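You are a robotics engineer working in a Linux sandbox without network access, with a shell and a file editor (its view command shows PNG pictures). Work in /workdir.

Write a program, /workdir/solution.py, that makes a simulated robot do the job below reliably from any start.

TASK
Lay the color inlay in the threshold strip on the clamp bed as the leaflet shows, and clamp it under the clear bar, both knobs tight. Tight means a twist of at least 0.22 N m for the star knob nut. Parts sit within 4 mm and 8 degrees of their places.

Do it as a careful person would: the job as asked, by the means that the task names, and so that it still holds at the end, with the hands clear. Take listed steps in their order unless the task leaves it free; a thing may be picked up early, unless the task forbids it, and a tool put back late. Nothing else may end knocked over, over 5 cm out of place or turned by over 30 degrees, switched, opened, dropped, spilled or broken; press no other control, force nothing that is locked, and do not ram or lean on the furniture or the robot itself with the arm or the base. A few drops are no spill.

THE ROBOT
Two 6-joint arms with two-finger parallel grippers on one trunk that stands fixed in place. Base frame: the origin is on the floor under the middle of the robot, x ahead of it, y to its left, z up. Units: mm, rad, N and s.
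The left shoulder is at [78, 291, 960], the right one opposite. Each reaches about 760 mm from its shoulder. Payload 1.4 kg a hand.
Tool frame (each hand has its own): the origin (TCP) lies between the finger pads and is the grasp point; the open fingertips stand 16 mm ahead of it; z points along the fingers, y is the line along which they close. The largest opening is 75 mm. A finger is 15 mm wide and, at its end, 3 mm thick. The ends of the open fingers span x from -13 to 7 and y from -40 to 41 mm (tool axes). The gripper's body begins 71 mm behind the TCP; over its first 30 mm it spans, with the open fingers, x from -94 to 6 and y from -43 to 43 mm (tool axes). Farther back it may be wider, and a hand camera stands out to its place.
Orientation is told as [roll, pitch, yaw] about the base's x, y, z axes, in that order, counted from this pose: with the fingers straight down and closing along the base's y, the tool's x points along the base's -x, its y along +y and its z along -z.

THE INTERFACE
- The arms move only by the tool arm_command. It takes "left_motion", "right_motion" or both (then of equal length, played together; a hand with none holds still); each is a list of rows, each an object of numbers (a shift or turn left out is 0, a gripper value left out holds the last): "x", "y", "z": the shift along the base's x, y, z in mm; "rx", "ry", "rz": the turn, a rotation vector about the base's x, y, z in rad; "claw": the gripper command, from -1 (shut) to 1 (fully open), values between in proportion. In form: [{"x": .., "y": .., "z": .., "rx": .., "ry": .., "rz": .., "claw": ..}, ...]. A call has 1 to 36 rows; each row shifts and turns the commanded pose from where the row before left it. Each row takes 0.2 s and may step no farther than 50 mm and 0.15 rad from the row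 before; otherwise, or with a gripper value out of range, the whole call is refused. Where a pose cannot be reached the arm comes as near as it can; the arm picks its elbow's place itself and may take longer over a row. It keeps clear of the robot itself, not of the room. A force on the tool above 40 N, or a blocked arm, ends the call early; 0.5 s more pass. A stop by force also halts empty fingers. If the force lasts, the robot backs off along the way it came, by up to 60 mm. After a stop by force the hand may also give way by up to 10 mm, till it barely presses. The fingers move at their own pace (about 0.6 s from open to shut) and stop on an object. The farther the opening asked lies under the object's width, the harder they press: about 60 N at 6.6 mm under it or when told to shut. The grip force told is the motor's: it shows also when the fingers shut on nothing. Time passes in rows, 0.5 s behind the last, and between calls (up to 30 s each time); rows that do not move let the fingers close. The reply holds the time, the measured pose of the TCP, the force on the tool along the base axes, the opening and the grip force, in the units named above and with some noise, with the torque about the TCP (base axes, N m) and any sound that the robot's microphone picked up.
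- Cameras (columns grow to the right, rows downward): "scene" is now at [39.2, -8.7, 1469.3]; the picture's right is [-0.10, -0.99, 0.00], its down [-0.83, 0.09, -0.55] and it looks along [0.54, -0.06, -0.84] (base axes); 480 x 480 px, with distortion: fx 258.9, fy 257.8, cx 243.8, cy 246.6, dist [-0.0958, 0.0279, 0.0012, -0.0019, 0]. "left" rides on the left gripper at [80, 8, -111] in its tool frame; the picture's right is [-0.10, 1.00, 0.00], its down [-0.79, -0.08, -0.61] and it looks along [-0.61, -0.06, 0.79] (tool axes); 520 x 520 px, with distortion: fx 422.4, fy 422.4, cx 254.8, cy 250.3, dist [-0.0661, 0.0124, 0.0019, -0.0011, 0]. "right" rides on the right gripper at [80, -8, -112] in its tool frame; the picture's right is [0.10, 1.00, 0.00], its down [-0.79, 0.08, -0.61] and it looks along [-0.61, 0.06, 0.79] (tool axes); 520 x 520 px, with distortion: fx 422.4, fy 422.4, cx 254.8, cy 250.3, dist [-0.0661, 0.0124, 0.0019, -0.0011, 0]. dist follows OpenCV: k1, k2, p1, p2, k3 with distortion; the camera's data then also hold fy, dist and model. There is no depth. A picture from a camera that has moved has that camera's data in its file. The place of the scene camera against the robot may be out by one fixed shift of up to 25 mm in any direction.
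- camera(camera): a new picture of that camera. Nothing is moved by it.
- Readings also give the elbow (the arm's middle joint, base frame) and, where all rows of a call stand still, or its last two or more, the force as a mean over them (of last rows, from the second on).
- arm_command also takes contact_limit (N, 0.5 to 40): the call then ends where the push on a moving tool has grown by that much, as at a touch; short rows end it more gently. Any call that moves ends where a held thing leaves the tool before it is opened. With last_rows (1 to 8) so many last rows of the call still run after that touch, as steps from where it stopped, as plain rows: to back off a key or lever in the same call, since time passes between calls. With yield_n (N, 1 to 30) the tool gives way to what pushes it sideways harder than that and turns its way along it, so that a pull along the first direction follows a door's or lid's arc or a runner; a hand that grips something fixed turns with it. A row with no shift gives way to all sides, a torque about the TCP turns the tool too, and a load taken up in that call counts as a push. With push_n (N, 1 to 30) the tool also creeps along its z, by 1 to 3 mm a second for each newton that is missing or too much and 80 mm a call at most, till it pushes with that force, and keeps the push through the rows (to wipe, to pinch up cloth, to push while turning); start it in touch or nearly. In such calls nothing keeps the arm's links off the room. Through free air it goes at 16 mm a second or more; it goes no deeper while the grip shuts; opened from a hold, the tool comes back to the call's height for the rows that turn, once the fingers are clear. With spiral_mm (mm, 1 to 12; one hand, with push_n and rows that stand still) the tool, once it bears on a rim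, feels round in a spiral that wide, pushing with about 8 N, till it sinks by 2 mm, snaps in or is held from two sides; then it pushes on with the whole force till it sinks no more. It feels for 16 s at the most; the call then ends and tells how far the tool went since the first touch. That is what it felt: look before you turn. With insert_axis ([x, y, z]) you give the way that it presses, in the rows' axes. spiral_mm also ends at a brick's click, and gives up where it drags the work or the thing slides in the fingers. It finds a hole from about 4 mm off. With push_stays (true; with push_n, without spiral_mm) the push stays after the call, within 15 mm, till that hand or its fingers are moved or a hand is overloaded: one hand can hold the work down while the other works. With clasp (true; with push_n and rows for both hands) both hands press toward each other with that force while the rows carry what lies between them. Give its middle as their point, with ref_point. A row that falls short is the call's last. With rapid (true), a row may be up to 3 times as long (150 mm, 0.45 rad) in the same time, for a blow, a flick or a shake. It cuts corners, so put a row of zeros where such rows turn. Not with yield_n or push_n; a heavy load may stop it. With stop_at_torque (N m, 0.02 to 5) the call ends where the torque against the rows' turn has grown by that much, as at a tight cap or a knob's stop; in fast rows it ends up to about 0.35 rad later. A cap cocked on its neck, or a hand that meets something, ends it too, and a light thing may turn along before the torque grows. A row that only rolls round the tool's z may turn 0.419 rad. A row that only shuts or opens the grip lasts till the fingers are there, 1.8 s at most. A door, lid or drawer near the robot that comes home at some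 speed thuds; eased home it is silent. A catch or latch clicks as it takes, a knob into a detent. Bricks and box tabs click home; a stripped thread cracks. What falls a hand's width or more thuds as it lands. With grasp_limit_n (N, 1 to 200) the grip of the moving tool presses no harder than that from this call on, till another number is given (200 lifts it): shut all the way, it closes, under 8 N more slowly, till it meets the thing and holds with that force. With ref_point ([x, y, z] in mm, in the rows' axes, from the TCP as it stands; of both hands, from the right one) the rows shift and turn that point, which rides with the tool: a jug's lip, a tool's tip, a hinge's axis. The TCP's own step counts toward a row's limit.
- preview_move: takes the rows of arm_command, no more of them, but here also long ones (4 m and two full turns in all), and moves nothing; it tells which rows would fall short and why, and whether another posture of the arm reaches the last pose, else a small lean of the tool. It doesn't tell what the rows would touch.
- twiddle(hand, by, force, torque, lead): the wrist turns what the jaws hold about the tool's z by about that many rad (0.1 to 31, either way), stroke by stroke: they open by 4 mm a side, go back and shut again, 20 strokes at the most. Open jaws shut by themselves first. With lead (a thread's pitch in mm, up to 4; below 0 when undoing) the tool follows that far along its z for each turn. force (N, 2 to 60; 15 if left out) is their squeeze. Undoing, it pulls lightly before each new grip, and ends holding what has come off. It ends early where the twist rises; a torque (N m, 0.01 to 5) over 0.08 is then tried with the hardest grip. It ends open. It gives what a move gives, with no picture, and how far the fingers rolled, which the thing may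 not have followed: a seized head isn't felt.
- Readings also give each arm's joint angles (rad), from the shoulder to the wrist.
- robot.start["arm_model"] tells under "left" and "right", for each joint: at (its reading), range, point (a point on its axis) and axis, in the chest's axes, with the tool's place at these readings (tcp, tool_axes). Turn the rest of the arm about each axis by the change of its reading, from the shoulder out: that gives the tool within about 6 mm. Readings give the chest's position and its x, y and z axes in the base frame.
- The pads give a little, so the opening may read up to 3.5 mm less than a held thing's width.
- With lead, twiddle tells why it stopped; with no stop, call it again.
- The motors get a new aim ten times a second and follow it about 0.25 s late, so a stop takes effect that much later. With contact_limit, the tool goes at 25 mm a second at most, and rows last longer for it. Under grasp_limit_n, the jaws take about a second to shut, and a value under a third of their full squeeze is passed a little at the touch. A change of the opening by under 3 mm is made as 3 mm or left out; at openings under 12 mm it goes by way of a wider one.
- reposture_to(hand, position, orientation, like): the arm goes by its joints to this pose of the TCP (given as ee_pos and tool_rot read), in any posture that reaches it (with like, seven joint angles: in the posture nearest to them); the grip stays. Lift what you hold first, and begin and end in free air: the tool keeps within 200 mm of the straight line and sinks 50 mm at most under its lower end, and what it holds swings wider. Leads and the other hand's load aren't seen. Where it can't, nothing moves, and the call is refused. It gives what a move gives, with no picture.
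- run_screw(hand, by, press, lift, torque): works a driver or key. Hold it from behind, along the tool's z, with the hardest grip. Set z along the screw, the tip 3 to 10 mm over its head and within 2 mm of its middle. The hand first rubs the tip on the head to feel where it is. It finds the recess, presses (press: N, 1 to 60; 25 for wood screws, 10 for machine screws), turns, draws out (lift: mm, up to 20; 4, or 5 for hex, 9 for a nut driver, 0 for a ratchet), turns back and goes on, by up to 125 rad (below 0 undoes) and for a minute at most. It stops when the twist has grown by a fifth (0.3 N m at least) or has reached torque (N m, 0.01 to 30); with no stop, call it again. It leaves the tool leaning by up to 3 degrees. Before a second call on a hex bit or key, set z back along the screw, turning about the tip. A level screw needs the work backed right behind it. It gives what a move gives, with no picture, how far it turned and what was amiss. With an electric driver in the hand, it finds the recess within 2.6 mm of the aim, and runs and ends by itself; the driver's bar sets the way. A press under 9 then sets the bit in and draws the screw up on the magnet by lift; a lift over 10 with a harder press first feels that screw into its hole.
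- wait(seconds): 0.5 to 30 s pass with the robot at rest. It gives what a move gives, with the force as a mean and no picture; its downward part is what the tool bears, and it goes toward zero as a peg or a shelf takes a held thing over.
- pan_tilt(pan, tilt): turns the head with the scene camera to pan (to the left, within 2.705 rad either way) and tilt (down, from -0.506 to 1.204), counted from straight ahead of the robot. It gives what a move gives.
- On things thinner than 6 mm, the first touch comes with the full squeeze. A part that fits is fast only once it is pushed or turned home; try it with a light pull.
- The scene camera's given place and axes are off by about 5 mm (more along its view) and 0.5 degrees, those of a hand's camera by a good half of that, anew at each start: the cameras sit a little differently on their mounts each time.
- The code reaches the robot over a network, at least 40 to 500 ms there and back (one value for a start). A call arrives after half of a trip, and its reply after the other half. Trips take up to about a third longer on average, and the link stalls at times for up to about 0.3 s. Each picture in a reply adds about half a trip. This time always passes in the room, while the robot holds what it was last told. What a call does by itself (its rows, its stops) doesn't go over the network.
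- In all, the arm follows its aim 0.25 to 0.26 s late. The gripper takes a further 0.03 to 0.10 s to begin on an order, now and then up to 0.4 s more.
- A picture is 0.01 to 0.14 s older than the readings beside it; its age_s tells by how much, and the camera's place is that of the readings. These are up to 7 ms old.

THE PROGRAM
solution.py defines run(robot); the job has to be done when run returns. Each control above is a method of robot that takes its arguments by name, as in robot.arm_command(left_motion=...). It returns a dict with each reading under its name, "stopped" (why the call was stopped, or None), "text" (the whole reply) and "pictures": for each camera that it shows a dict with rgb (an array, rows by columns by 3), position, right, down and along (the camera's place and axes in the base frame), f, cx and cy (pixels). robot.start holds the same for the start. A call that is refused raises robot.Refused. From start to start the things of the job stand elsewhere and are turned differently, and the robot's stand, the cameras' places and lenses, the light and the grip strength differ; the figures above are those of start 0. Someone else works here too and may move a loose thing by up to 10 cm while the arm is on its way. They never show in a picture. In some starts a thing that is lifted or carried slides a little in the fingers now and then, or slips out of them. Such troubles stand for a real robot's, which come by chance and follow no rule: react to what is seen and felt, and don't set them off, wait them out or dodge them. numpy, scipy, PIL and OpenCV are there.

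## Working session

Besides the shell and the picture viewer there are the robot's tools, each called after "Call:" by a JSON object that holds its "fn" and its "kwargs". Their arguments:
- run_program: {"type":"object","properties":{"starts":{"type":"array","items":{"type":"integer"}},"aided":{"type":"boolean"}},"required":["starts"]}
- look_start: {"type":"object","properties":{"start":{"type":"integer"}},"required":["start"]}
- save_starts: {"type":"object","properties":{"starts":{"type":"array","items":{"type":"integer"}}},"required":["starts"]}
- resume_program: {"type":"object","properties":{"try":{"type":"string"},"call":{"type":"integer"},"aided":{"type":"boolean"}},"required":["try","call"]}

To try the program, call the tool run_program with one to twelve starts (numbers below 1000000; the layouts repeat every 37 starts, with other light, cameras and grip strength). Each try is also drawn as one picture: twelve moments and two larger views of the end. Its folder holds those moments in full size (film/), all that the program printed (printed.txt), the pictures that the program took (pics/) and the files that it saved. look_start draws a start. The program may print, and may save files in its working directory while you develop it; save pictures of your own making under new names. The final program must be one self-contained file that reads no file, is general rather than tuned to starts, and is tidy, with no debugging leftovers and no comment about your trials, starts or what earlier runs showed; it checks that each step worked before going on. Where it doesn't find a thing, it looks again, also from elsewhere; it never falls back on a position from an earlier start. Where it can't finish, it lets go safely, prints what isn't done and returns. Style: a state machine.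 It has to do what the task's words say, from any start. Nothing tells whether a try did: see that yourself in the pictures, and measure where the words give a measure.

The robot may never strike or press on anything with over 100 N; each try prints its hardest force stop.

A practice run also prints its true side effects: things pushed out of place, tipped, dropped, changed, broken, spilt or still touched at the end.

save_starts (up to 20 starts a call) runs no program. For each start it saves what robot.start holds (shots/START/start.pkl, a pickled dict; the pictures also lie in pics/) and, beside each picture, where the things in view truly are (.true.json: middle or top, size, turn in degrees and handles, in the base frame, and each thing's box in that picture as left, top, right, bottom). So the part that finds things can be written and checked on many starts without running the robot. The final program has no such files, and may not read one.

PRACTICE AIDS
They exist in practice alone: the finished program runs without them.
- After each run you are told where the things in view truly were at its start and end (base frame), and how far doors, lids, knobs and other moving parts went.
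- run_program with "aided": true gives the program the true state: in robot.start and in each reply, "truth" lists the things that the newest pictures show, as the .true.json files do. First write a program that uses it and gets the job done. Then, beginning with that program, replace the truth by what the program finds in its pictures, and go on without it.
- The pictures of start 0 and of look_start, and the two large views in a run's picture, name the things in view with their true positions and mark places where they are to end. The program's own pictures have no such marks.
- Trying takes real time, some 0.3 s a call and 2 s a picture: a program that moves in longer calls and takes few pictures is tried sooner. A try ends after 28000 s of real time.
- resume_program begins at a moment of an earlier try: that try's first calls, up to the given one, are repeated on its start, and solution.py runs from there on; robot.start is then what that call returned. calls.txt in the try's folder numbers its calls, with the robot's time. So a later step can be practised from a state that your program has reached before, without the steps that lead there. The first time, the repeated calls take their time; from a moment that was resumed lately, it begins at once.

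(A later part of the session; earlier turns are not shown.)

```bash
cd /workdir && awk '/STATE INSPECT/{f=1} f' runs/048_start83/dbg.txt | awk '/STATE TIGHTEN/{exit} 1' | cut -c1-190 | awk '/STATE LAY \(.bar/{g=1} g||/STATE|plan|held|closed|stage|laying/' | head -90
```

```text
STATE INSPECT ('blue piece', 1) call 642 t=1231 cpu=90 rss=227
STATE CHOOSE None call 647 t=1248 cpu=93 rss=227
STATE FIND ('bar', 0) call 647 t=1248 cpu=93 rss=227
STATE FETCH ('bar', 0) call 647 t=1248 cpu=93 rss=227
STATE FIND ('bar', 0) call 662 t=1289 cpu=97 rss=227
STATE FETCH ('bar', 0) call 662 t=1289 cpu=97 rss=227
STATE FIND ('bar', 0) call 687 t=1359 cpu=101 rss=227
STATE FETCH ('bar', 0) call 690 t=1367 cpu=102 rss=227
STATE TAKE ('bar', 0) call 690 t=1367 cpu=104 rss=227
plan bar right 1.74 y-86 l36 r0 [-145.7   -0.4   23.2] 49.85
plan bar right 1.77 y-86 l36 r0 [-145.8   -0.4   23.5] 49.85
  closed 33.6 [-0.9 -0.9 -2.   0.   0.2  0.1]
  held 0.83 39 moved [-0.2 -0.8  0.2  0.1 -0.1  0.2] opening 33.6
  laying cost 0.85
STATE LAY ('bar', 0) call 704 t=1397 cpu=110 rss=227
look 128 right (0.94, 117) at [-0.2  3.6 94.5] moved [ 0.3 -0.1 -0.2 -0.  -0.  -0. ]
look 129 left (0.96, 198) at [-54.7 157.7 197.4] moved [ 0.6 -0.8  0.2 -0.  -0.1 -0.1]
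  held 0.94 171 moved [ 1.7 -0.2  0.8  0.1 -0.1  0.1] opening 33.6
     move [-2.3 -0.1 -3.7 -0.4  0.3 -0.1] sag [  4.6 -10.  -10.5  -7.8 -13.2   9.2] [1.4 8.6 1.2 1.5 2.1 1.4]
look 130 right (0.97, 117) at [-2.7 -1.2 83.7] moved [-0.1  0.3 -0.5 -0.1  0.   0. ]
look 131 left (0.97, 178) at [-54.7 157.5 197.4] moved [ 0.5 -0.9  0.2 -0.  -0.1 -0.1]
  held 0.93 168 moved [-0.5  0.1 -0.4  0.1 -0.1  0. ] opening 33.6
  over [-2.7 -0.4 21.2 -0.5  0.5 -0. ]
     move [ 0.8  0.5 -0.5 -0.1 -0.1 -0.2] sag [  4.2 -10.  -11.5  -5.4 -14.3   6.1] [1.4 8.6 1.2 1.5 2.1 1.3]
     move [ 1.7  0.8  4.2 -0.  -0.2 -0.1] sag [  4.  -10.8  -3.6 -11.  -15.    5.5] [1.4 8.8 1.2 1.5 2.2 1.4]
     move [-0.7  0.2 -1.8  0.2  0.1  0.1] sag [  4.3 -10.7  -6.7  -8.  -13.3   6. ] [1.4 8.7 1.2 1.5 2.1 1.3]
     move [-0.7 -0.1 -3.6  0.1  0.1  0. ] sag [  4.5 -11.2 -10.7  -3.8 -12.4   5.8] [1.5 8.8 2.3 2.6 2.5 1.3]
     press [-1.2 -0.5 -4.7 -0.2  0.2  0. ]
  ends [ 149.4    1.4    6.9 -150.6    1.2    8. ]
look 132 right (0.96, 82) at [-0.7 -1.8 62.6] moved [-0.2  0.  -0.1 -0.   0.   0. ]
look 133 left (0.91, 212) at [-54.5 157.1 197.5] moved [ 0.5 -1.1  0.2 -0.  -0.1 -0.1]
  held 0.85 159 moved [ 0.  -0.1 -0.2  0.1  0.   0.1] opening 33.6
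  ends [ 149.     0.6   -0.3 -151.     0.7    0.8]
     move [ 1.  -1.6 -0.2  0.1 -0.1 -0. ] sag [ 5.  -0.8  0.4  1.7  4.7  5.1] [1.4 8.8 2.3 2.6 2.5 1.3]
STATE CHECK ('bar', 0) call 724 t=1430 cpu=113 rss=227
look 134 right (0.99, 134) at [ -18.3 -134.   126. ] moved [ 0.1  0.3 -0.1  0.  -0.   0.1]
look 135 left (0.97, 237) at [-19.2 176.8 132.2] moved [ 0.4  0.4  0.1  0.1 -0.1  0. ]
  bar 0.68 164 [-0.2 -1.2 -0.2 -0.5 -1.2 -0.9]
STATE CHOOSE ('bar', 0) call 730 t=1447 cpu=114 rss=227
STATE FIND ('knob', 0) call 730 t=1447 cpu=114 rss=227
STATE TAKE ('knob', 0) call 730 t=1447 cpu=114 rss=227
plan knob left 2.76 y-7 l-30 r0 [-137.9  263.4   30.8] 46.58
look 136 left (0.78, 103) at [-140.3  260.5   70.8] moved [ 1.3 -0.3 -2.9 -0.   0.2 -0. ]
  found knob 17.07 [-129.7  264.    11.5] 53.0 0.0
  refit 0.89 34 [ 1.5  1.3 -0.   0.  -0.  -0.4] [(0.92, 35)]
plan knob left 2.79 y-7 l-30 r0 [-136.4  264.8   30.8] 46.58
     move [-1.4  0.3 -4.3  0.   0.5 -0.1] sag [  2.4   3.2 -14.5   2.4   4.9   1.3] [1.2 9.2 6.7 1.5 2.8 1.6]
     move [-1.7  0.5 -1.  -0.   0.3  0.1] sag [  2.9   3.  -15.8   1.3   5.3   0.6] [1.3 9.1 6.7 1.5 2.8 1.4]
     move [ 3.6 -0.1  2.3  0.  -0.3  0.1] sag [  2.5   2.6 -10.5  -1.    4.4   0.7] [1.2 9.2 4.8 1.6 2.7 1.4]
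     move [-0.6  0.1  1.3  0.  -0.1  0. ] sag [  1.6   5.9 -11.4  -1.8   3.9   0.6] [1.1 8.6 4.6 1.6 2.9 1.4]
     press [-0.5  0.3 -0.6  0.1  0.1  0.1]
  at grip [-0.2  0.5 -0.   0.1  0.1  0. ]
  closed 34.0 [ 0.1  0.2 -0.1  0.  -0.1  0. ]
     move [-0.1  0.1  0.6  0.   0.   0. ] sag [  2.3   7.5 -11.4  -2.6   5.4   1.5] [1.  8.4 4.6 1.5 2.8 1.3]
look 137 left (0.84, 126) at [-136.5  265.8   61.2] moved [ 0.2  0.8 -1.   0.1  0.1  0. ]
  held 0.95 21 moved [-0.7  0.1 -0.4  0.1 -0.9 -0.3] opening 34.0
  laying cost 1.61
STATE LAY ('knob', 0) call 742 t=1467 cpu=116 rss=227
     move [-0.9 -0.1 -0.6 -0.   0.3  0.1] sag [  1.8  18.2 -43.8  20.4   6.6  -0.8] [0.9 8.8 5.4 2.8 2.8 1.3]
look 138 left (0.98, 60) at [ -5.1 147.2  99.3] moved [ 0.2  0.1 -0.   0.   0.1 -0. ]
  held 0.83 20 moved [-0.1  0.   0.2  0.2 -0.   0.2] opening 34.0
     move [-0.9  0.2 -3.1 -0.1  0.  -0.1] sag [  1.6  21.9 -50.   28.8   7.3  -0.4] [0.9 8.1 3.9 1.6 2.8 1.3]
     move [-1.1  0.1 -2.9  0.   0.2  0.1] sag [  1.3  21.7 -50.   32.5   7.3  -1.9] [1.  8.  5.3 2.6 2.8 1.4]
     move [-1.   0.1 -2.5  0.   0.3  0.1] sag [  1.5  19.9 -50.   32.3   7.9  -2.5] [0.9 8.1 5.4 2.5 2.8 1.6]
     move [-1.   0.2 -2.5 -0.   0.3  0.1] sag [  2.   19.4 -50.   33.1   8.7  -3.1] [0.9 8.2 5.7 2.4 2.8 1.8]
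     press [-1.1  0.3 -0.1  0.   0.   0.1]
     press [ 0.4 -0.3  2.7  0.1  0.4 -0.3]
     press [ 0.  -0.2  1.1  0.1  0.1 -0. ]
     move [-0.6  0.   3.  -0.   0.2 -0.1] sag [  1.1  20.  -37.3  18.3  12.3  -0.8] [0.9 8.2 5.6 2.2 2.7 1.8]
STATE CHECK ('knob', 0) call 758 t=1501 cpu=117 rss=227
look 139 left (0.93, 313) at [ -3.2 159.9 113.9] moved [ 1.2  0.9 -0.   0.1 -0.1  0.1]
  knob 0.92 35 [-0.1  0.  -0.2 -0.1 -0.  -0.2]
STATE CHOOSE ('knob', 0) call 759 t=1501 cpu=117 rss=227
STATE FIND ('knob', 1) call 759 t=1501 cpu=117 rss=227
STATE TAKE ('knob', 1) call 759 t=1501 cpu=117 rss=227
plan knob right 1.88 y-55 l-24 r0 [-122.9 -224.    31.1] 46.58
look 140 right (1.0, 100) at [-120.3 -226.    79.1] moved [ 0.6 -0.1 -0.6  0.   0.1  0.1]
  found knob 16.41 [-119.6 -229.3   11.4] 6.64 0.01
  refit 0.9 36 [ 0.  -0.6 -0.1  0.   0.   1.9] [(0.88, 35)]
plan knob right 1.91 y-53 l-24 r0 [-123.  -224.7   31. ] 46.58
     move [-0.5 -0.1  0.1  0.   0.2 -0.6] sag [ 5.4 -4.2  6.9 -6.6  9.1  6.4] [1.4 9.1 2.4 2.2 3.  2.5]
     move [-0.9 -0.5 -0.9 -0.1  0.2 -0. ] sag [ 5.3 -5.   6.3 -7.1  8.7  6.2] [1.4 9.1 2.4 2.2 3.2 2.5]
     press [ 0.1 -1.2  1.4 -0.2 -0.   0.2]
     press [ 0.4 -0.8  0.7 -0.1 -0.1  0.2]
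  at grip [ 0.4 -1.4  0.8 -0.1 -0.2  0.2]
  closed 34.0 [-0.3 -1.8  1.7 -0.2 -0.   0.6]
     move [-0.1 -0.1  1.5  0.  -0.3  0.1] sag [ 6.2 -0.4  3.  -4.2  8.6  9.1] [1.2 8.1 3.1 2.7 3.2 2.4]
look 141 right (1.0, 90) at [-123.5 -226.3   64.2] moved [ 0.1  0.3 -0.5  0.   0.2  0.1]
  held 0.92 22 moved [-0.8 -0.8 -0.  -0.4 -0.4 -0.2] opening 34.0
  laying cost 1.11
```

```bash
cd /workdir && ls runs/048_start83/pics | grep png | sort -n | tail -42 | tr '\n' ' '; sed -n '640,648p;722,732p' runs/048_start83/calls.txt | cut -c1-110
```

```text
611_right.png 629_right.png 631_right.png 645_right.png 647_right.png 663_right.png 665_right.png 680_right.png 683_left.png 700_left.png 702_left.png 705_right.png 707_right.png 721_right.png 724_left.png 725_right.png 736_left.png 737_right.png 750_right.png 752_right.png 764_right.png 767_right.png 768_left.png 770_right.png 771_left.png 778_right.png 779_left.png 788_right.png 791_left.png 793_left.png 803_left.png 806_left.png 820_left.png 824_right.png 833_right.png 837_right.png 849_right.png 853_left.png 1006_right.png 1263_left.png 1340_right.png 1355_left.png 640 1230.2 s arm_command
641 1231.5 s arm_command
642 1231.6 s camera
643 1236.7 s arm_command
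644 1236.8 s camera
645 1243.5 s arm_command
646 1248.4 s arm_command
647 1248.5 s camera
648 1261.2 s arm_command
722 1426.0 s arm_command
723 1428.8 s arm_command
724 1430.2 s arm_command
725 1434.5 s arm_command
726 1437.9 s arm_command
727 1438.0 s camera
728 1442.7 s arm_command
729 1447.3 s arm_command
730 1447.4 s camera
731 1451.5 s arm_command
732 1451.6 s camera
```

```bash
cd /workdir && python3 -c "
from PIL import Image
names=['705_right','707_right','779_left','788_right','791_left','1355_left']
ims=[Image.open(f'runs/048_start83/pics/{n}.png').convert('RGB').crop((0,0,520,380)) for n in names]
W=Image.new('RGB',(1040,1140))
for i,im in enumerate(ims): W.paste(im,((i%2)*520,(i//2)*380))
W.save('/tmp/a.png')
"
```

```text
(no output)
```

View /tmp/a.png

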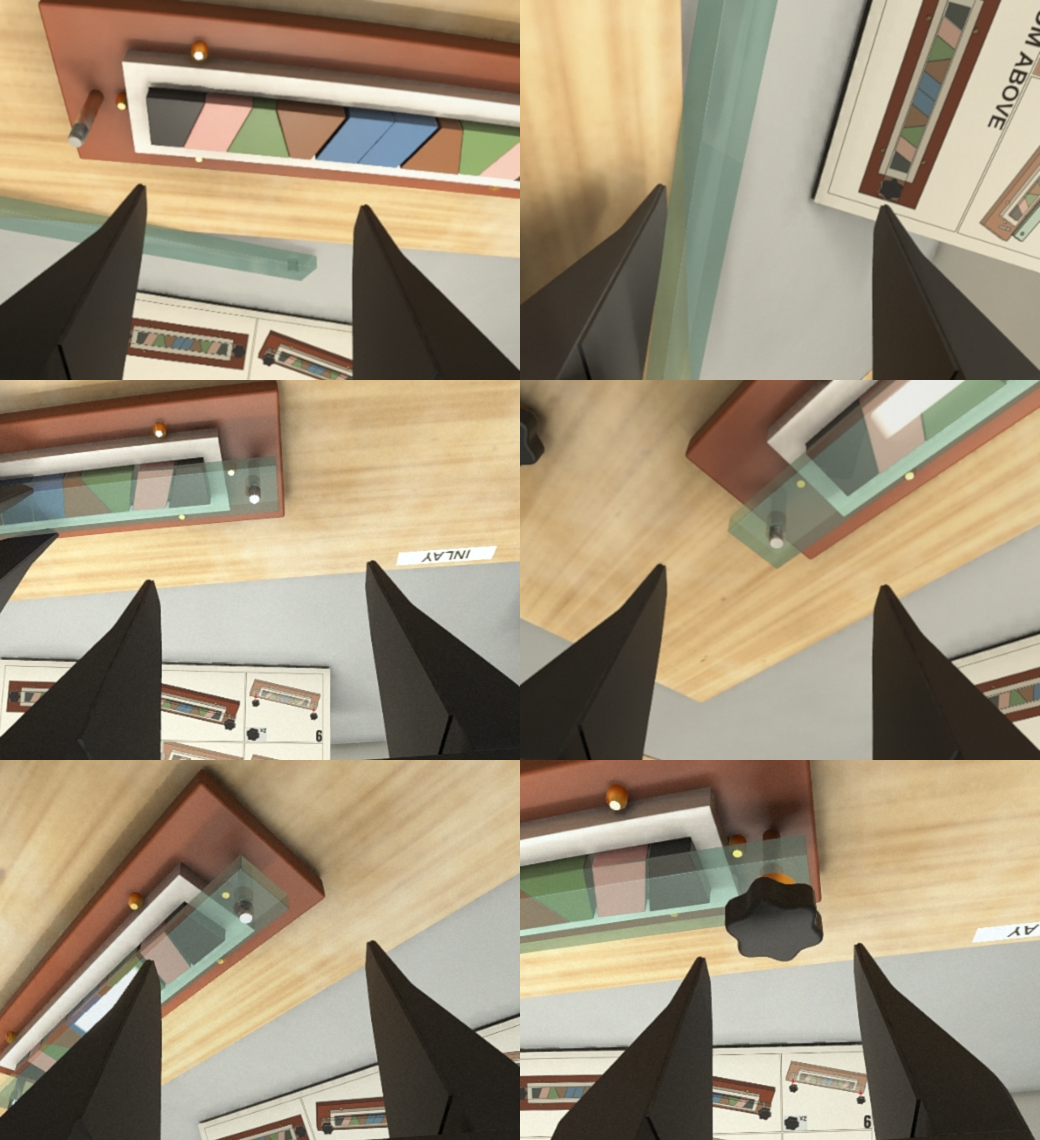

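```bash
cd /workdir && python3 -c "
from PIL import Image, ImageDraw
names=['721_right','724_left','725_right','736_left','737_right','750_right','752_right','764_right','767_right','768_left','770_right','771_left']
W=Image.new('RGB',(1560,1520))
for i,n in enumerate(names):
    im=Image.open(f'runs/048_start83/pics/{n}.png').convert('RGB').crop((0,0,520,380)); ImageDraw.Draw(im).text((5,5),n,fill=(255,0,0))
    W.paste(im,((i%3)*520,(i//3)*380))
W.save('/tmp/a.png')
"; awk '/STATE FETCH/{f=1} f' runs/048_start83/dbg.txt | awk '/STATE TAKE/{exit} 1' | cut -c1-170 | head -70; cat src/82_clasp.py
```

```text
STATE FETCH ('bar', 0) call 647 t=1248 cpu=93 rss=227
clasp inf
tow 7.32 right y-90 l0 r45 [ 163.2 -128.7   15.2] y-90 l0 r40 [ 144.3 -128.7   24. ]
look 119 right (0.0, 0) at [ 121.4 -127.7   63.9] moved [0. 0. 0. 0. 0. 0.]
  way 0 0.29 26 1.99 [ 137.  -160.3   -0. ] 0.0
  way 2 0.98 87 0.56 [ 136.  -160.8   -0.3] 12.53
     move [-1.1  0.8  1.6  0.2 -0.3  0.2] sag [ 5.1  4.  -7.3  5.9  9.4  7.4] [ 1.6 10.   2.3  3.8  1.5  2.9]
     move [ 0.1  0.6 -1.2 -0.1 -0.  -0.1] sag [ 3.7  2.3 -6.3  6.2  7.7  6. ] [ 1.5 10.   2.2  3.8  1.5  2.7]
     press [-1.5 -0.3 -2.8 -0.4  0.7  0. ]
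     press [ 0.  -0.2 -4.4 -0.2  0.1 -0.1]
     press [ 0.  -0.8 -5.9 -0.1  0.4 -0.2]
     press [ 0.5 -0.8 -3.8 -0.   0.5 -0.3]
     press [-0.3 -1.5 -3.1 -0.2  0.3 -0.1]
  towed [-0.3 -1.5 -3.1 -0.2  0.3 -0.1] [-0.  -0.  -2.5] False
     move [-0.   0.9  0.8 -0.2  0.3 -0.1] sag [ 2.2 -1.8  7.5 -7.4  4.5  4.7] [ 1.5 10.5  2.   3.6  1.7  2.7]
look 120 right (0.96, 220) at [ -33.  -163.6  214. ] moved [-0.1 -0.1  0.2  0.  -0.1 -0. ]
slab bar 1.42 1.44 [ 129. -162.]
  way 0 1.0 254 0.0 [ 128.3 -162.     0.1] 0.05
  way 2 0.27 68 0.7 [ 119.1 -154.5    7.5] 24.07
STATE FIND ('bar', 0) call 662 t=1289 cpu=97 rss=227
STATE FETCH ('bar', 0) call 662 t=1289 cpu=97 rss=227
clasp 4.43 [-147.4    0.     6.6] 24.03 ['y0 l0 r-55', 'y180 l0 r30']
look 121 left (1.0, 44) at [98.3 31.7 60.8] moved [ 0.1  0.2  1.8 -0.1 -0.2  0. ]
look 122 right (1.0, 22) at [  71.2 -338.4   76.7] moved [0. 0. 0. 0. 0. 0.]
  way 0 1.0 80 0.14 [ 127.9 -162.5   -0.1] 0.02
  way 2 0.25 20 0.61 [ 120.8 -157.4    6.4] 27.18
     move [-6.  -5.  -6.8  0.4  0.8 -0.5] sag [ -0.1  11.9 -26.2  23.6  -2.2   0.9] [1.5 8.  3.8 1.5 2.7 2.6]
     move [-2.4 -1.6 -3.4 -0.   0.4 -0.4] sag [ -0.9  10.7 -28.   23.5   1.1   1.5] [1.6 8.3 3.8 1.5 2.4 2.6]
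     move [-0.3 -0.8 -0.9 -0.1 -0.1  0.1] sag [ -1.8   9.8 -28.6  25.6  -0.4  -0.2] [1.7 8.5 3.8 1.7 2.  2.3]
     press [-0.4  1.2 -0.7  0.   0.   0.1]
     move [ 0.   0.5  0.2  0.1 -0.3 -0.2] sag [ 4.2 -4.1  8.1 -2.3  8.8  8.5] [ 1.5 10.7  3.4  2.7  1.6  2.7]
     press [-1.  -0.2 -0.5  0.1  0.2 -0.2]
look 123 left (0.0, 0) at [144.8  21.   12.4] moved [0. 0. 0. 0. 0. 0.]
look 124 right (1.0, 8) at [  95.6 -343.2   17.4] moved [0. 0. 0. 0. 0. 0.]
  way 0 0.6 55 0.44 [ 127.5 -162.9   -0.2] 0.08
  way 2 0.17 15 0.2 [ 125.6 -163.9    4.9] 26.98
  clasp [-6.7 -3.8 -6.  -0.3  1.4 -1.5] [ 0.4  4.4  3.6  1.3 -0.1  0.6]
  clasp [-11.2  -3.1 -17.6   0.6   2.8  -1.3] [-2.6  5.5 -3.9  1.   0.8  0.5]
  clasp [ -8.8  -4.  -14.8   0.5   2.2  -1.3] [-1.4  4.7 -1.8  1.1  0.8  0.4]
  clasp [-7.4 -5.1 -4.7 -0.   1.5 -1.5] [-4.4  2.4 -1.3  1.   0.7  0.1]
  clasp [-2.4 -3.6 -0.  -0.6  0.8 -0.9] [-1.5  0.7  1.2  0.4 -0.1 -0.1]
  clasp [-1.9 -4.2 -1.  -0.5  1.4 -0.7] [-3.1  0.5  2.6  0.4  0.4 -0. ]
  clasp [ 2.7  7.7 -0.6 -0.4  0.1 -0.3] [-0.9 -9.9  1.9 -0.  -0.   0. ]
     move [ 3.9  0.6  0.5 -0.4 -0.2 -0. ] sag [  3.8   3.3 -21.5  33.9   8.9   5.3] [1.9 8.5 4.  1.7 2.  2.4]
     move [-0.9 -1.4  1.4  0.  -0.4 -0.1] sag [ 9.2  6.3 -0.8  2.4  7.  10.3] [ 1.4 10.4  3.5  2.9  1.6  2.7]
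STATE FIND ('bar', 0) call 687 t=1359 cpu=101 rss=227
look 125 right (0.9, 260) at [-231.7   -9.9  252.8] moved [-0.7 -0.2 -0.1 -0.1  0.   0. ]
slab bar 1.78 1.53 [-147.    0.]
  way 0 1.0 253 0.27 [-145.6   -1.6   -0.2] 0.02
STATE FETCH ('bar', 0) call 690 t=1367 cpu=102 rss=227


# ----------------------------------------------------------------- the bar behind the bed

def leftward(bar):
    """The bar's pose with its x to the left, so that its y points toward the robot."""
    return bar.T if bar.T[1, 0] > 0 else bar.T @ HALF_TURN


def find_again(bench, bar, arms):
    """Makes sure with the hands' cameras that the bar is where it was, and measures it anew."""
    T = refit_slab([bench.look(arm) for arm in arms], BAR, bar.T, bench.covers([bar]), 14, 0.45)
    bar.forget()
    if T is None:
        raise Setback("the bar is not where it was")
    bar.T = T


class Tow:
    """One stroke of shut fingers that brings the bar to where it is easier to take.

    Hooked over its far edge, they draw it near and in line with the bed; beyond the board they may
    bear on its top instead, which takes less reach. Once it is in line, they push it by its end toward
    the middle between the arms. At its near end they merely swivel it, which is done only if it is
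    needed to get any grip at all. The places where earlier strokes have jammed are avoided.
    """

    HOOK, DRAG = 12.0, np.array([-1.4, 0.0, -4.0])

    def __init__(self, bench, bar, needed, jams):
        self.bench, self.bar, self.cost, self.start, self.jams = bench, bar, np.inf, leftward(bar), jams
        self.spots = (-120, -90) * bool(needed) + (-45, 0, 40, 80, 120)
        yaws, rolls = degrees(-180, 165, 15), degrees(0, 70, 5)
        R = attitude(yaws[:, None], 0.0, rolls)
        for (first, last, force, extra), arm in itertools.product(self.strokes(), bench.arms):
            ends = [pose(point - FINGER_LENGTH * R[..., 2], R) for point in (first, last)]
            costs = [posture_cost(arm, poses) + 3 * rolls for poses in ends]
            for cost, poses, obstacles in zip(costs, ends, (bench.obstacles(), bench.obstacles([bar]))):
                if (can := np.isfinite(cost)).any():
                    cost[can] += room_cost(hand_room(arm, shifted(poses[can], 3 * UP), 0, obstacles))
            total = costs[0].min(axis=1) + costs[1].min(axis=1) + extra
            total += 8 * sum(np.linalg.norm(jam - first) < 45 for jam in jams)
            if total.min() < self.cost:
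                yaw, self.cost, self.arm, self.force = total.argmin(), total.min(), arm, force
                self.first, self.last = (poses[yaw, cost[yaw].argmin()] for poses, cost in zip(ends, costs))
        log("tow", self.cost, *([self.arm.name, describe(self.first), self.first[:3, 3], describe(self.last), self.last[:3, 3]] if np.isfinite(self.cost) else []))  #dbg

    def strokes(self):
        """Where the fingertips might start and end, with which force, and how much less that would be worth.

        Strokes that tip the bar over the board's edge are kept short, lest its raised end ride up on the bed.
        """
        T, (length, width, height) = self.start, BAR_SIZE
        left, right = apply(T, np.outer((1, -1), (length / 2, 0, 0)))[:, 0]
        on_table = T[2, 3] < TABLE + 2
        line = BOARD_HIGH[0] + width / 2 if on_table else np.clip(min(left, right), 80, 112)
        if max(left, right) > line + 25:
            holds = [(along, width / 2 + self.HOOK, height - 1, -2.5 * UP, 0) for along in self.spots]
            holds += [(along, -5, height + 2, self.DRAG, 2) for along in self.spots
                      if on_table or along > 0 and T[0, 3] > BOARD_HIGH[0] + 15]
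            for along, beyond, level, force, extra in holds:
                first = apply(T, (along * np.sign(left - right), -beyond, level))
                last = np.array([line + beyond, first[1], TABLE * on_table + level])
                if first[0] > BOARD_HIGH[0] + width / 2 and not on_table:
                    last[0] = max(last[0], first[0] - max(min(left, right) - 80, 20))
                if first[0] > last[0] + 12:
                    yield first, last, force, extra + 5 * (along <= 0) + abs(along - 70) / 60
            return
        aside = np.mean([apply(arm.model.base, shoulder(arm.side))[1] for arm in self.bench.arms]) - T[1, 3]
        slides = np.sign(aside) * np.arange(10, min(abs(aside), 150), 10)
        slid = T @ pose(np.outer(slides, (1, 0, 0)))
        room = clearance(slid, BAR.surface, self.bench.bodies([self.bar])) if len(slides) else []
        for slide in slides[np.cumprod(np.greater(room, 5)) > 0][3:][::-3]:
            first = apply(T, (-np.sign(slide) * (length / 2 + 14), 0, 6))
            yield first, first + (slide + 7 * np.sign(slide)) * T[:3, 0], -0.3 * UP, -abs(slide) / 20

    def draw(self):
        bench, arm, bar = self.bench, self.arm, self.bar
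        bench.use(arm)
        bench.travel(arm, raised(self.first, 60), FULL_OPENING)
        find_again(bench, bar, [arm])
        before, jam = leftward(bar), None
        first = shifted(self.first, before[:3, 3] - self.start[:3, 3])
        arm.set_opening(0, 30)
        arm.settle(shifted(first, 12 * UP), 1.5)
        arm.press(first, self.force * UP)
        bar.forget()
        stroke = offset(self.last, first)
        way, length = unit(stroke[:3] * (1, 1, 0)), np.linalg.norm(stroke[:2])
        most_lag = 7 + 15 * abs(way[1])
        for T in nudged(first, np.outer(np.linspace(0, 1, 2 + int(1.3 * length / most_lag))[1:], stroke)):
            if arm.press(T, self.force, 4)[:3] @ way < -most_lag:
                jam = arm.tool
                break
        log("  towed", show(offset(arm.tool, self.last)), self.force, jam is not None)  #dbg
        arm.relax()
        arm.move(shifted(arm.tool, 50 * UP - 6 * way), 8)
        bench.search([bar], bar.last_place)
        if bar.T is not None and abs(apply(leftward(bar), BAR.corners) - apply(before, BAR.corners)).max() < 6:
            jam = self.first
        if jam is not None:
            self.jams.append(apply(jam, FINGER_LENGTH * UP))


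class Clasp:
    """Brings the bar to the board's front, pressed end to end between the shut fingers of both hands.

    It serves where the bar lies too far off for one hand to close across it. The hands lean out to
    get there and may come more upright on the way back, so that the bar lands on an edge and settles.
    """

    FORCE, GAP, HIGH = 7.0, 9.0, STUD_TOP + 32

    def __init__(self, bench, planner):
        self.bench, self.bar = bench, planner.thing
        self.roll = math.atan2(*leftward(self.bar)[2, 1:3])
        self.cost, options = np.inf, [self.holds_at_rest(arm) for arm in bench.arms]
        places = planner.stage_places()[:, 6] + abs(np.array(STAGE)[:, 1] - self.bar.middle[1] / 2) / 90
        for place, roll in itertools.product(cheapest(places, 7), np.minimum(self.roll + degrees(0, 36, 12), 0.85)):
            middle = STAGE[place] + (6 + 15 * abs(math.sin(roll))) * UP
            landing = pose(middle, rot_y(roll) @ rot_z(math.pi / 2)) @ pose(-BAR.middle)
            costs = [cost + self.cost_along(arm, self.way(landing)[3:], holds, -1)
                     for arm, (holds, cost) in zip(bench.arms, options)]
            cost = max(cost.min() for cost in costs) + 2 * abs(roll) + places[place] - places.min()
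            if cost < self.cost:
                self.cost, self.landing = cost, landing
                self.holds = [holds[cost.argmin()] for (holds, _), cost in zip(options, costs)]
        log("clasp", self.cost, *([self.landing[:3, 3], np.degrees(tilt(self.landing)), [describe(h) for h in self.holds]] if np.isfinite(self.cost) else []))  #dbg

    def way(self, landing):
        """The bar's poses: at rest, just lifted, high up, over the bed, high in front, landed."""
        start = leftward(self.bar)
        level = pose(start[:3, 3], rot_z(heading(start)) @ rot_x(self.roll))
        high, front = (shifted(T, (self.HIGH - T[2, 3]) * UP) for T in (level, landing))
        return np.array([start, shifted(start, 25 * UP), high, nudged(high, offset(front, high) / 2), front, landing])

    def cost_along(self, arm, way, holds, low):
        """For each hold: the worst posture on the way, and how cramped it is at the way's low pose."""
        poses = way[:, None] @ holds
        cost = posture_cost(arm, poses).max(axis=0)
        if (can := np.isfinite(cost)).any():
            for gap in (0, self.GAP):
                beside = poses[low, can] @ pose((-gap, 0, 0))
                cost[can] += room_cost(hand_room(arm, beside, 0, self.bench.obstacles([self.bar]))) / 4
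        return cost

    def holds_at_rest(self, arm):
        """Poses, in the bar's frame, at which a hand lays its fingers' edges flat against its end; and their costs."""
        R = attitude(0.0, 0.0, degrees(-65, 65, 2.5))
        at = (BAR_SIZE[0] / 2 + FINGER_EDGE, 0, 2) - fingertips(R, BAR_SIZE[2] - 2) * (0, 1, 1)
        holds = pose(R=rot_z(math.pi * (arm.side > 0))) @ pose(at, R)
        return holds, self.cost_along(arm, self.way(np.eye(4))[:3], holds, 0)

    def beside(self, T, hold, height):
        return raised(T @ hold @ pose((-self.GAP, 0, 0)), height)

    def lead(self, start, end, forces=(FORCE, FORCE), gaps=(0, 0)):
        """Leads both hands with the bar from one pose to another, while their force and their gap to its ends change.

        Returns the bar's middle, and whether the hands are as far apart as the bar is long.
        """
        shares = np.r_[0, eased(max(10, int(distance(end, start)[0] / 9)))]
        poses = nudged(start, np.outer(shares, offset(end, start)))
        force, gap = between(*np.transpose([forces, gaps]), shares).T
        parts = {}
        for arm, hold in zip(self.bench.arms, self.holds):
            inward = arm.side * poses[:, :3, 0]
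            parts[arm] = arm.way_along(shifted(poses @ hold, -gap[:, None] * inward), force[:, None] * inward)
        play(parts, 2)
        left, right = (apply(arm.tool @ inverse(hold), BAR.middle) for arm, hold in zip(self.bench.arms, self.holds))
        log("  clasp", *[show(offset(arm.tool, end @ hold)) for arm, hold in zip(self.bench.arms, self.holds)])  #dbg
        return (left + right) / 2, (left - right) @ end[:3, 0] > -3 * self.FORCE

    def carry(self):
        bench, bar = self.bench, self.bar
        for arm, hold in zip(bench.arms, self.holds):
            bench.travel(arm, self.beside(leftward(bar), hold, 60), FULL_OPENING)
        find_again(bench, bar, bench.arms)
        for arm, hold in zip(bench.arms, self.holds):
            arm.set_opening(0, 30)
            arm.settle(self.beside(leftward(bar), hold, 22), 2.0)
            arm.press(self.beside(leftward(bar), hold, 0))
        find_again(bench, bar, bench.arms)
        way = self.way(self.landing)
        bar.forget()
        self.lead(way[0], way[0], (0, self.FORCE), (self.GAP, 0))
        for start, end in zip(way, way[1:]):
            bar.last_place, held = self.lead(start, end)
            [peek(bench, arm) for arm in bench.arms[:1]]  #dbg
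            if not held:
                break
        self.lead(end, end, (self.FORCE, 0), (0, self.GAP))
        for arm, hold in zip(bench.arms, self.holds):
            arm.move(self.beside(end, hold, 50), 8, FULL_OPENING)
        if not held:
            raise Setback("the bar slipped from between the hands")
```

View /tmp/a.png

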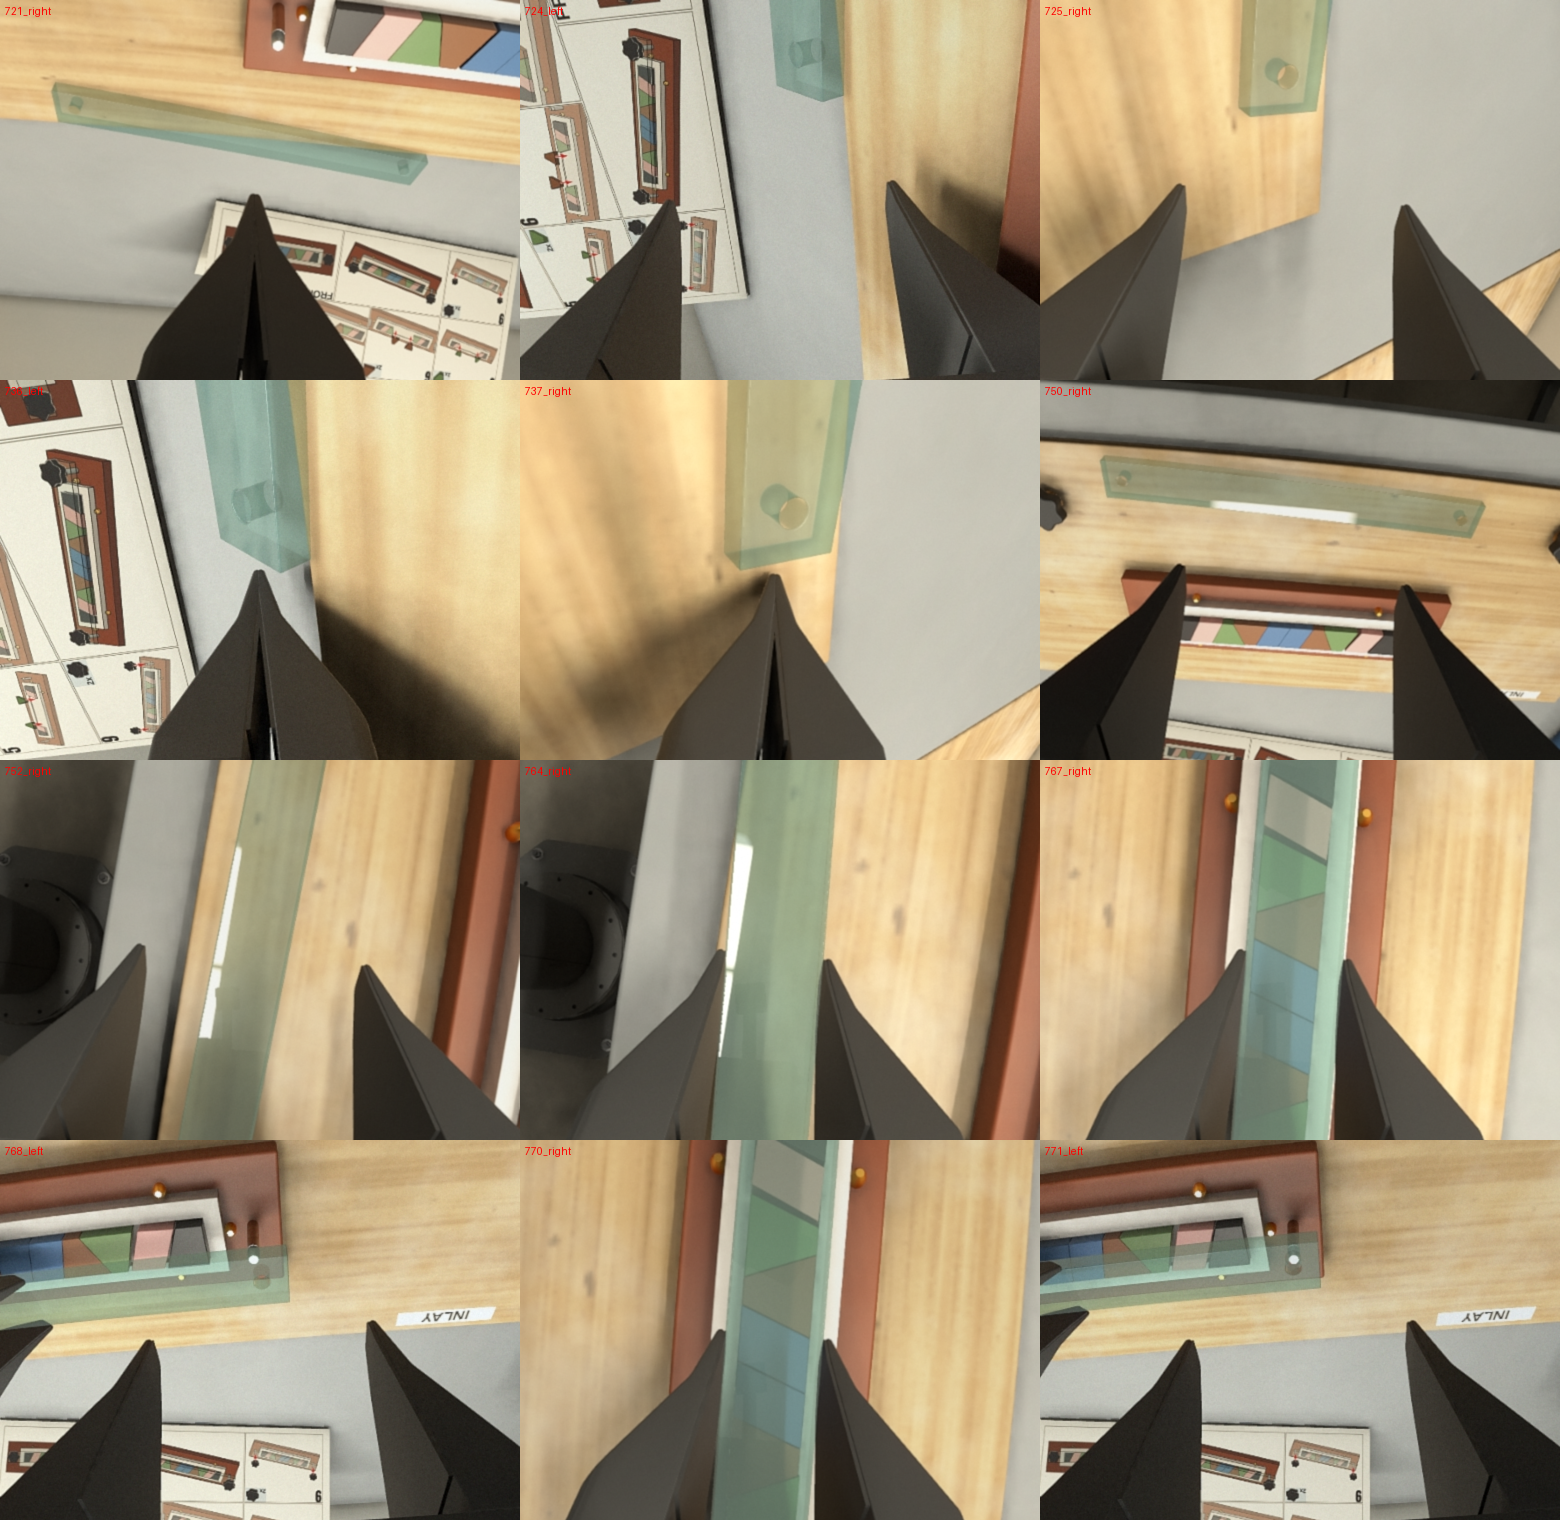

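```bash
cd /workdir && for s in 78 60; do echo "== $s"; awk '/STATE INSPECT/{f=1} f' runs/048_start$s/dbg.txt | awk "/STATE FIND \('knob/{exit} 1" | grep -Ev '^     (move|press)|lies|inlay' | cut -c1-150; done | head -150
```

```text
== 78
STATE INSPECT ('blue piece', 1) call 454 t=970 cpu=72 rss=226
look 91 right (0.95, 237) at [-15.4  58.6 139.3] moved [-0.4 -0.2  0.2 -0.1  0.1  0. ]
look 92 right (0.94, 265) at [ -3.9 -64.5 136.2] moved [ 0.2 -0.9  0.3 -0.1 -0.  -0. ]
STATE CHOOSE None call 459 t=985 cpu=75 rss=226
STATE FIND ('bar', 0) call 459 t=985 cpu=75 rss=226
STATE FETCH ('bar', 0) call 459 t=985 cpu=75 rss=226
clasp inf
tow 2.83 left y-120 l0 r25 [207.9 211.8  17. ] y-120 l0 r20 [180.2 211.2  27. ]
look 93 left (1.0, 20) at [187.8 228.7  76.4] moved [0. 0. 0. 0. 0. 0.]
  way 2 0.93 158 0.68 [162.  143.3  -2.9] 7.66
  towed [-2.9  3.8 -9.1  0.3  0.8  0.1] [-0.  -0.  -2.5] False
look 94 left (0.96, 137) at [ 16.1 158.3 230.3] moved [-0.1 -0.6  0.3  0.  -0.1 -0.1]
slab bar 1.73 1.44 [144. 138.]
  way 2 0.98 250 0.49 [145.3 141.6  -1.8] 12.52
STATE FIND ('bar', 0) call 475 t=1032 cpu=81 rss=226
STATE FETCH ('bar', 0) call 475 t=1032 cpu=81 rss=226
clasp inf
STATE TAKE ('bar', 0) call 475 t=1032 cpu=85 rss=226
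plan bar left 5.69 y-71 l-36 r-2 [144.7 148.7  18.3] 70.9
look 95 left (0.91, 143) at [147.9 145.5  67.4] moved [ 0.5 -0.  -0.7  0.1 -0.   0. ]
  way 2 1.0 126 0.05 [145.5 140.5  -2.3] 11.97
plan bar left 6.0 y-71 l-36 r-2 [144.7 147.7  17.9] 70.91
  at grip [-0.8  0.8 -0.  -0.1  0.3 -0. ]
  closed 0.0 [-0.1 -1.5  3.9 -0.8 -0.3 -0.8]
SETBACK the grip on the bar missed
STATE RECOVER ('bar', 0) call 489 t=1068 cpu=92 rss=226
STATE CHOOSE ('bar', 0) call 491 t=1070 cpu=92 rss=226
STATE FIND ('bar', 0) call 491 t=1070 cpu=92 rss=226
STATE FETCH ('bar', 0) call 491 t=1070 cpu=92 rss=226
clasp inf
tow 1.95 left y-120 l0 r20 [184.7 216.9  15.6] y-120 l0 r10 [151.2 215.5  27.7]
look 96 left (1.0, 18) at [168.2 226.8  77. ] moved [0. 0. 0. 0. 0. 0.]
  way 2 0.07 12 0.12 [142.5 141.1  -1.5] 11.96
SETBACK the bar is not where it was
STATE RECOVER ('bar', 0) call 493 t=1079 cpu=96 rss=226
STATE CHOOSE ('bar', 0) call 495 t=1082 cpu=96 rss=226
STATE FIND ('bar', 0) call 495 t=1082 cpu=96 rss=226
look 97 left (0.99, 142) at [ 15.5 158.8 230.2] moved [-0.7 -0.7  0.3 -0.  -0.1 -0.1]
slab bar 1.72 1.57 [165. 141.]
  way 1 1.0 254 0.05 [171.7 140.8 -11.9] 0.03
STATE FETCH ('bar', 0) call 497 t=1087 cpu=97 rss=226
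clasp 1.58 [-124.4   45.     6.6] 24.02 ['y0 l0 r-18', 'y180 l0 r22']
look 98 left (1.0, 25) at [149.2 322.   68.5] moved [-0.3 -0.1 -0.1 -0.   0.  -0. ]
look 99 right (1.0, 35) at [144.8 -44.9  65. ] moved [ 0.8 -0.1  0.4  0.  -0.1 -0. ]
  way 1 0.74 64 0.02 [171.2 140.2 -12. ] 0.0
look 100 left (0.94, 17) at [168.4 322.8   7.3] moved [0. 0. 0. 0. 0. 0.]
look 101 right (1.0, 17) at [166.  -41.8   6.4] moved [0. 0. 0. 0. 0. 0.]
  way 1 0.72 71 0.22 [171.4 140.8 -12.1] 0.05
  clasp [ 1.9 -2.2  2.  -1.5 -0.3 -0.4] [ 0.5  2.3  4.1  1.1 -0.1  0.2]
  clasp [-2.7 -3.2 -5.7 -1.   0.6 -0.4] [-4.2  1.8 -8.5  0.5  1.1  0.4]
  clasp [-3.  -3.2 -4.3 -0.8  0.9 -0.4] [-4.8  1.8 -8.4  0.4  1.3  0.4]
  clasp [-0.6 -2.7 -1.4 -0.4  0.1 -0.1] [-2.   3.1 -1.7  0.2  0.3  0.3]
  clasp [ 2.3 -2.8  0.1 -0.7 -0.  -0. ] [-0.   1.6  0.1  0.4  0.4 -0.1]
  clasp [ 3.1 -2.9  1.3 -0.7 -0.1  0. ] [-0.5  1.6  1.4  0.5  0.5 -0. ]
  clasp [ 2.6  6.2  1.3 -0.5 -0.2 -0.2] [ 1.9 -8.   0.3  0.3 -0.1 -0. ]
STATE FIND ('bar', 0) call 520 t=1157 cpu=102 rss=226
look 102 right (0.97, 300) at [-210.    22.1  248.2] moved [-0.6  0.1 -0.1 -0.1 -0.  -0.1]
slab bar 1.44 1.57 [-123.   45.]
  way 0 0.94 239 0.15 [-123.3   45.    -0.1] 0.01
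STATE FETCH ('bar', 0) call 523 t=1166 cpu=102 rss=226
STATE TAKE ('bar', 0) call 523 t=1166 cpu=105 rss=226
plan bar right 0.02 y89 l0 r0 [-123.3   43.7   22.7] 46.0
look 103 right (0.91, 78) at [-125.1   43.1   72.8] moved [-0.4 -0.7  0.5 -0.1  0.1 -0. ]
  way 0 0.99 141 0.05 [-122.9   44.9    0.1] 0.02
plan bar right 0.02 y89 l0 r0 [-122.9   43.7   22.9] 46.0
  at grip [-0.3  0.1 -0.8  0.2  0.2  0. ]
  closed 33.3 [ 0.   0.3 -0.8  0.2  0.1  0.1]
look 104 right (0.91, 78) at [-123.7   42.4   52.2] moved [-0.3 -0.1  0.  -0.   0.   0. ]
  held 1.0 71 moved [-0.   0.1 -0.4 -0.  -0.   0. ] opening 33.3
  laying cost 0.0
STATE LAY ('bar', 0) call 533 t=1193 cpu=111 rss=226
look 105 right (0.99, 108) at [-0.8  0.  98.2] moved [0.1 0.2 0.3 0.1 0.1 0.1]
look 106 left (0.98, 148) at [ 16.9 193.7 160.4] moved [ 0.6 -0.3  0.8 -0.1 -0.1  0. ]
  held 1.0 140 moved [ 1.  -0.   0.6  0.  -0.  -0. ] opening 33.3
look 107 right (1.0, 98) at [ 0.6  1.9 89. ] moved [-0.1  0.2  0.2  0.1  0.1  0. ]
look 108 left (0.99, 150) at [ 16.9 193.7 160.5] moved [ 0.3 -0.2  0.5 -0.1 -0.   0. ]
  held 0.97 138 moved [ 0.4  0.  -0.7 -0.  -0.   0.1] opening 33.3
  over [ 0.6  1.6 26.5  0.5 -0.  -0.2]
  ends [ 150.1   -0.8    9.7 -149.9    0.2    9.8]
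look 109 right (0.88, 73) at [ 0.8  0.3 72. ] moved [-0.4  0.2  0.5  0.   0.1  0. ]
look 110 left (0.95, 145) at [ 16.9 193.5 160.6] moved [ 0.1 -0.3  0.4 -0.   0.   0. ]
  held 0.96 145 moved [-1.3  0.  -0.1  0.  -0.  -0. ] opening 33.3
  ends [ 151.2   -1.     9.6 -148.8   -0.7    9.4]
STATE CHECK ('bar', 0) call 550 t=1224 cpu=114 rss=226
look 111 right (0.98, 287) at [ -10.7 -175.1  127.5] moved [ 0.5 -0.6  0.   0.   0.1  0.1]
look 112 left (0.99, 282) at [-10.1 178.3 130.1] moved [ 0.2  0.5 -0.1  0.1 -0.1 -0. ]
  bar 0.68 223 [ 0.   1.8  7.7  0.5  1.8 10.2]
look 113 right (0.89, 123) at [   1.3 -110.3  117.9] moved [ 0.1 -0.2 -0.4  0.   0.1 -0. ]
  tamped [   0.  -106.6   53.1] y-90 l0 r0 8.27
look 114 left (0.94, 189) at [  0.  110.4 118.2] moved [ 0.5  0.1  0.1 -0.   0.2  0. ]
  tamped [ -0.  106.6  53.1] y-135 l0 r0 8.79
SETBACK the bar does not lie in its place
STATE RECOVER ('bar', 0) call 576 t=1295 cpu=116 rss=226
STATE CHOOSE ('bar', 0) call 578 t=1298 cpu=116 rss=226
STATE FIND ('bar', 0) call 578 t=1298 cpu=116 rss=226
STATE FETCH ('bar', 0) call 578 t=1298 cpu=116 rss=226
STATE TAKE ('bar', 0) call 578 t=1298 cpu=119 rss=226
plan bar right 0.02 y90 l0 r0 [ 0.2  0.5 72.8] 46.0
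look 115 right (0.91, 182) at [ -0.8  -4.7 120.8] moved [ 0.1 -0.3  0.2  0.   0.  -0.1]
  way 0 0.0 0 0.0 [0.3 1.8 0. ] 0.0
  propped 0.96 135 [ 1.   1.9 50.3] 0.83
plan bar right 0.03 y90 l0 r-1 [ 0.8  0.6 73.1] 46.0
  at grip [-1.1  0.5 -3.  -0.   0.1  0.1]
  closed 33.5 [-0.9  0.5 -2.6 -0.1  0.1  0.2]
look 116 right (1.0, 111) at [ -0.5   1.4 100.5] moved [ 0.4 -0.   0.3  0.1  0.   0. ]
  held 1.0 68 moved [-0.   0.9  0.2  0.   0.2  0. ] opening 33.5
  laying cost 0.0
STATE LAY ('bar', 0) call 590 t=1331 cpu=125 rss=226
look 117 right (1.0, 103) at [-1.4  2.  96.4] moved [-0.6  0.5  0.   0.1  0.1  0.1]
look 118 left (0.99, 154) at [  5.2 193.4 157.6] moved [-0.7 -0.3  0.4 -0.   0.2 -0. ]
  held 0.88 128 moved [ 2.  -0.2  2.5 -0.  -0.1 -0. ] opening 33.5
look 119 right (0.99, 96) at [-1.6  1.8 90. ] moved [-0.5  0.4  0.2  0.1  0.1  0.1]
look 120 left (0.98, 153) at [  5.2 193.4 157.6] moved [-0.6 -0.2  0.3 -0.   0.1 -0. ]
  held 0.94 131 moved [-0.1  0.3 -3.  -0.  -0.1  0. ] opening 33.5
  over [-1.7  0.7 29.   0.6  0.2 -0.1]
  ends [ 149.9    0.3   10.3 -150.1    1.1   11. ]
look 121 right (0.92, 65) at [ 0.8  0.9 61.3] moved [-0.1  0.2 -0.2  0.1  0.   0. ]
look 122 left (0.94, 160) at [  5.2 193.2 157.6] moved [-0.5 -0.4  0.3 -0.   0.1 -0. ]
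  held 0.96 142 moved [-0.3  0.1 -0.5  0.   0.1 -0. ] opening 33.5
  ends [ 150.     0.6    0.9 -150.     0.8    0.8]
STATE CHECK ('bar', 0) call 609 t=1364 cpu=128 rss=226
look 123 right (0.98, 287) at [  -5.5 -176.5  127.2] moved [ 0.1 -0.7 -0.2 -0.   0.1  0. ]
look 124 left (0.98, 280) at [-11.4 178.  130.5] moved [ 0.2  0.1 -0.   0.  -0.1  0. ]
  bar 0.75 266 [ 0.7  0.7 -0.5  0.7  0.7  0.6]
STATE CHOOSE ('bar', 0) call 615 t=1379 cpu=130 rss=226
== 60
STATE INSPECT ('blue piece', 1) call 406 t=922 cpu=60 rss=226
look 81 left (0.96, 272) at [ -7.6  58.  134.6] moved [-0.4 -0.4  0.2  0.  -0.  -0.1]
look 82 right (0.97, 276) at [-17.2 -57.7 133. ] moved [-0.9  0.2 -0.6 -0.1  0.1  0. ]
STATE CHOOSE None call 411 t=940 cpu=63 rss=226
STATE FIND ('bar', 0) call 411 t=940 cpu=63 rss=226
STATE FETCH ('bar', 0) call 411 t=940 cpu=63 rss=226
clasp 3.95 [-126.1    0.    11.8] 42.86 ['y0 l0 r-48', 'y180 l0 r55']
STATE TAKE ('bar', 0) call 411 t=940 cpu=67 rss=226
plan bar left 3.8 y101 l24 r-3 [132.6 118.   22. ] 55.27
look 83 left (0.98, 60) at [129.  121.7  67.9] moved [-0.4  0.5 -0.  -0.   0.1  0. ]
  way 2 0.62 75 0.94 [149.2  81.2  -1.9] 6.71
SETBACK the bar is not where it was
STATE RECOVER ('bar', 0) call 414 t=957 cpu=69 rss=226
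STATE CHOOSE ('bar', 0) call 416 t=961 cpu=70 rss=226
STATE FIND ('bar', 0) call 416 t=961 cpu=70 rss=226
look 84 left (0.93, 145) at [ 14.3  94.7 227.8] moved [-0.1 -0.7  0.3 -0.1 -0.1 -0. ]
slab bar 1.74 1.92 [150.  81.]
  way 2 1.0 245 1.06 [149.7  79.6  -1.4] 7.05
STATE FETCH ('bar', 0) call 418 t=965 cpu=70 rss=226
clasp 3.93 [-126.1    0.    11.7] 42.55 ['y0 l0 r-45', 'y180 l0 r55']
STATE TAKE ('bar', 0) call 418 t=965 cpu=73 rss=226
plan bar left 4.01 y101 l30 r-3 [141.3  99.8  23.2] 54.3
look 85 left (0.98, 63) at [134.2  95.   70.6] moved [-0.4 -0.4  0.  -0.   0.  -0.1]
```

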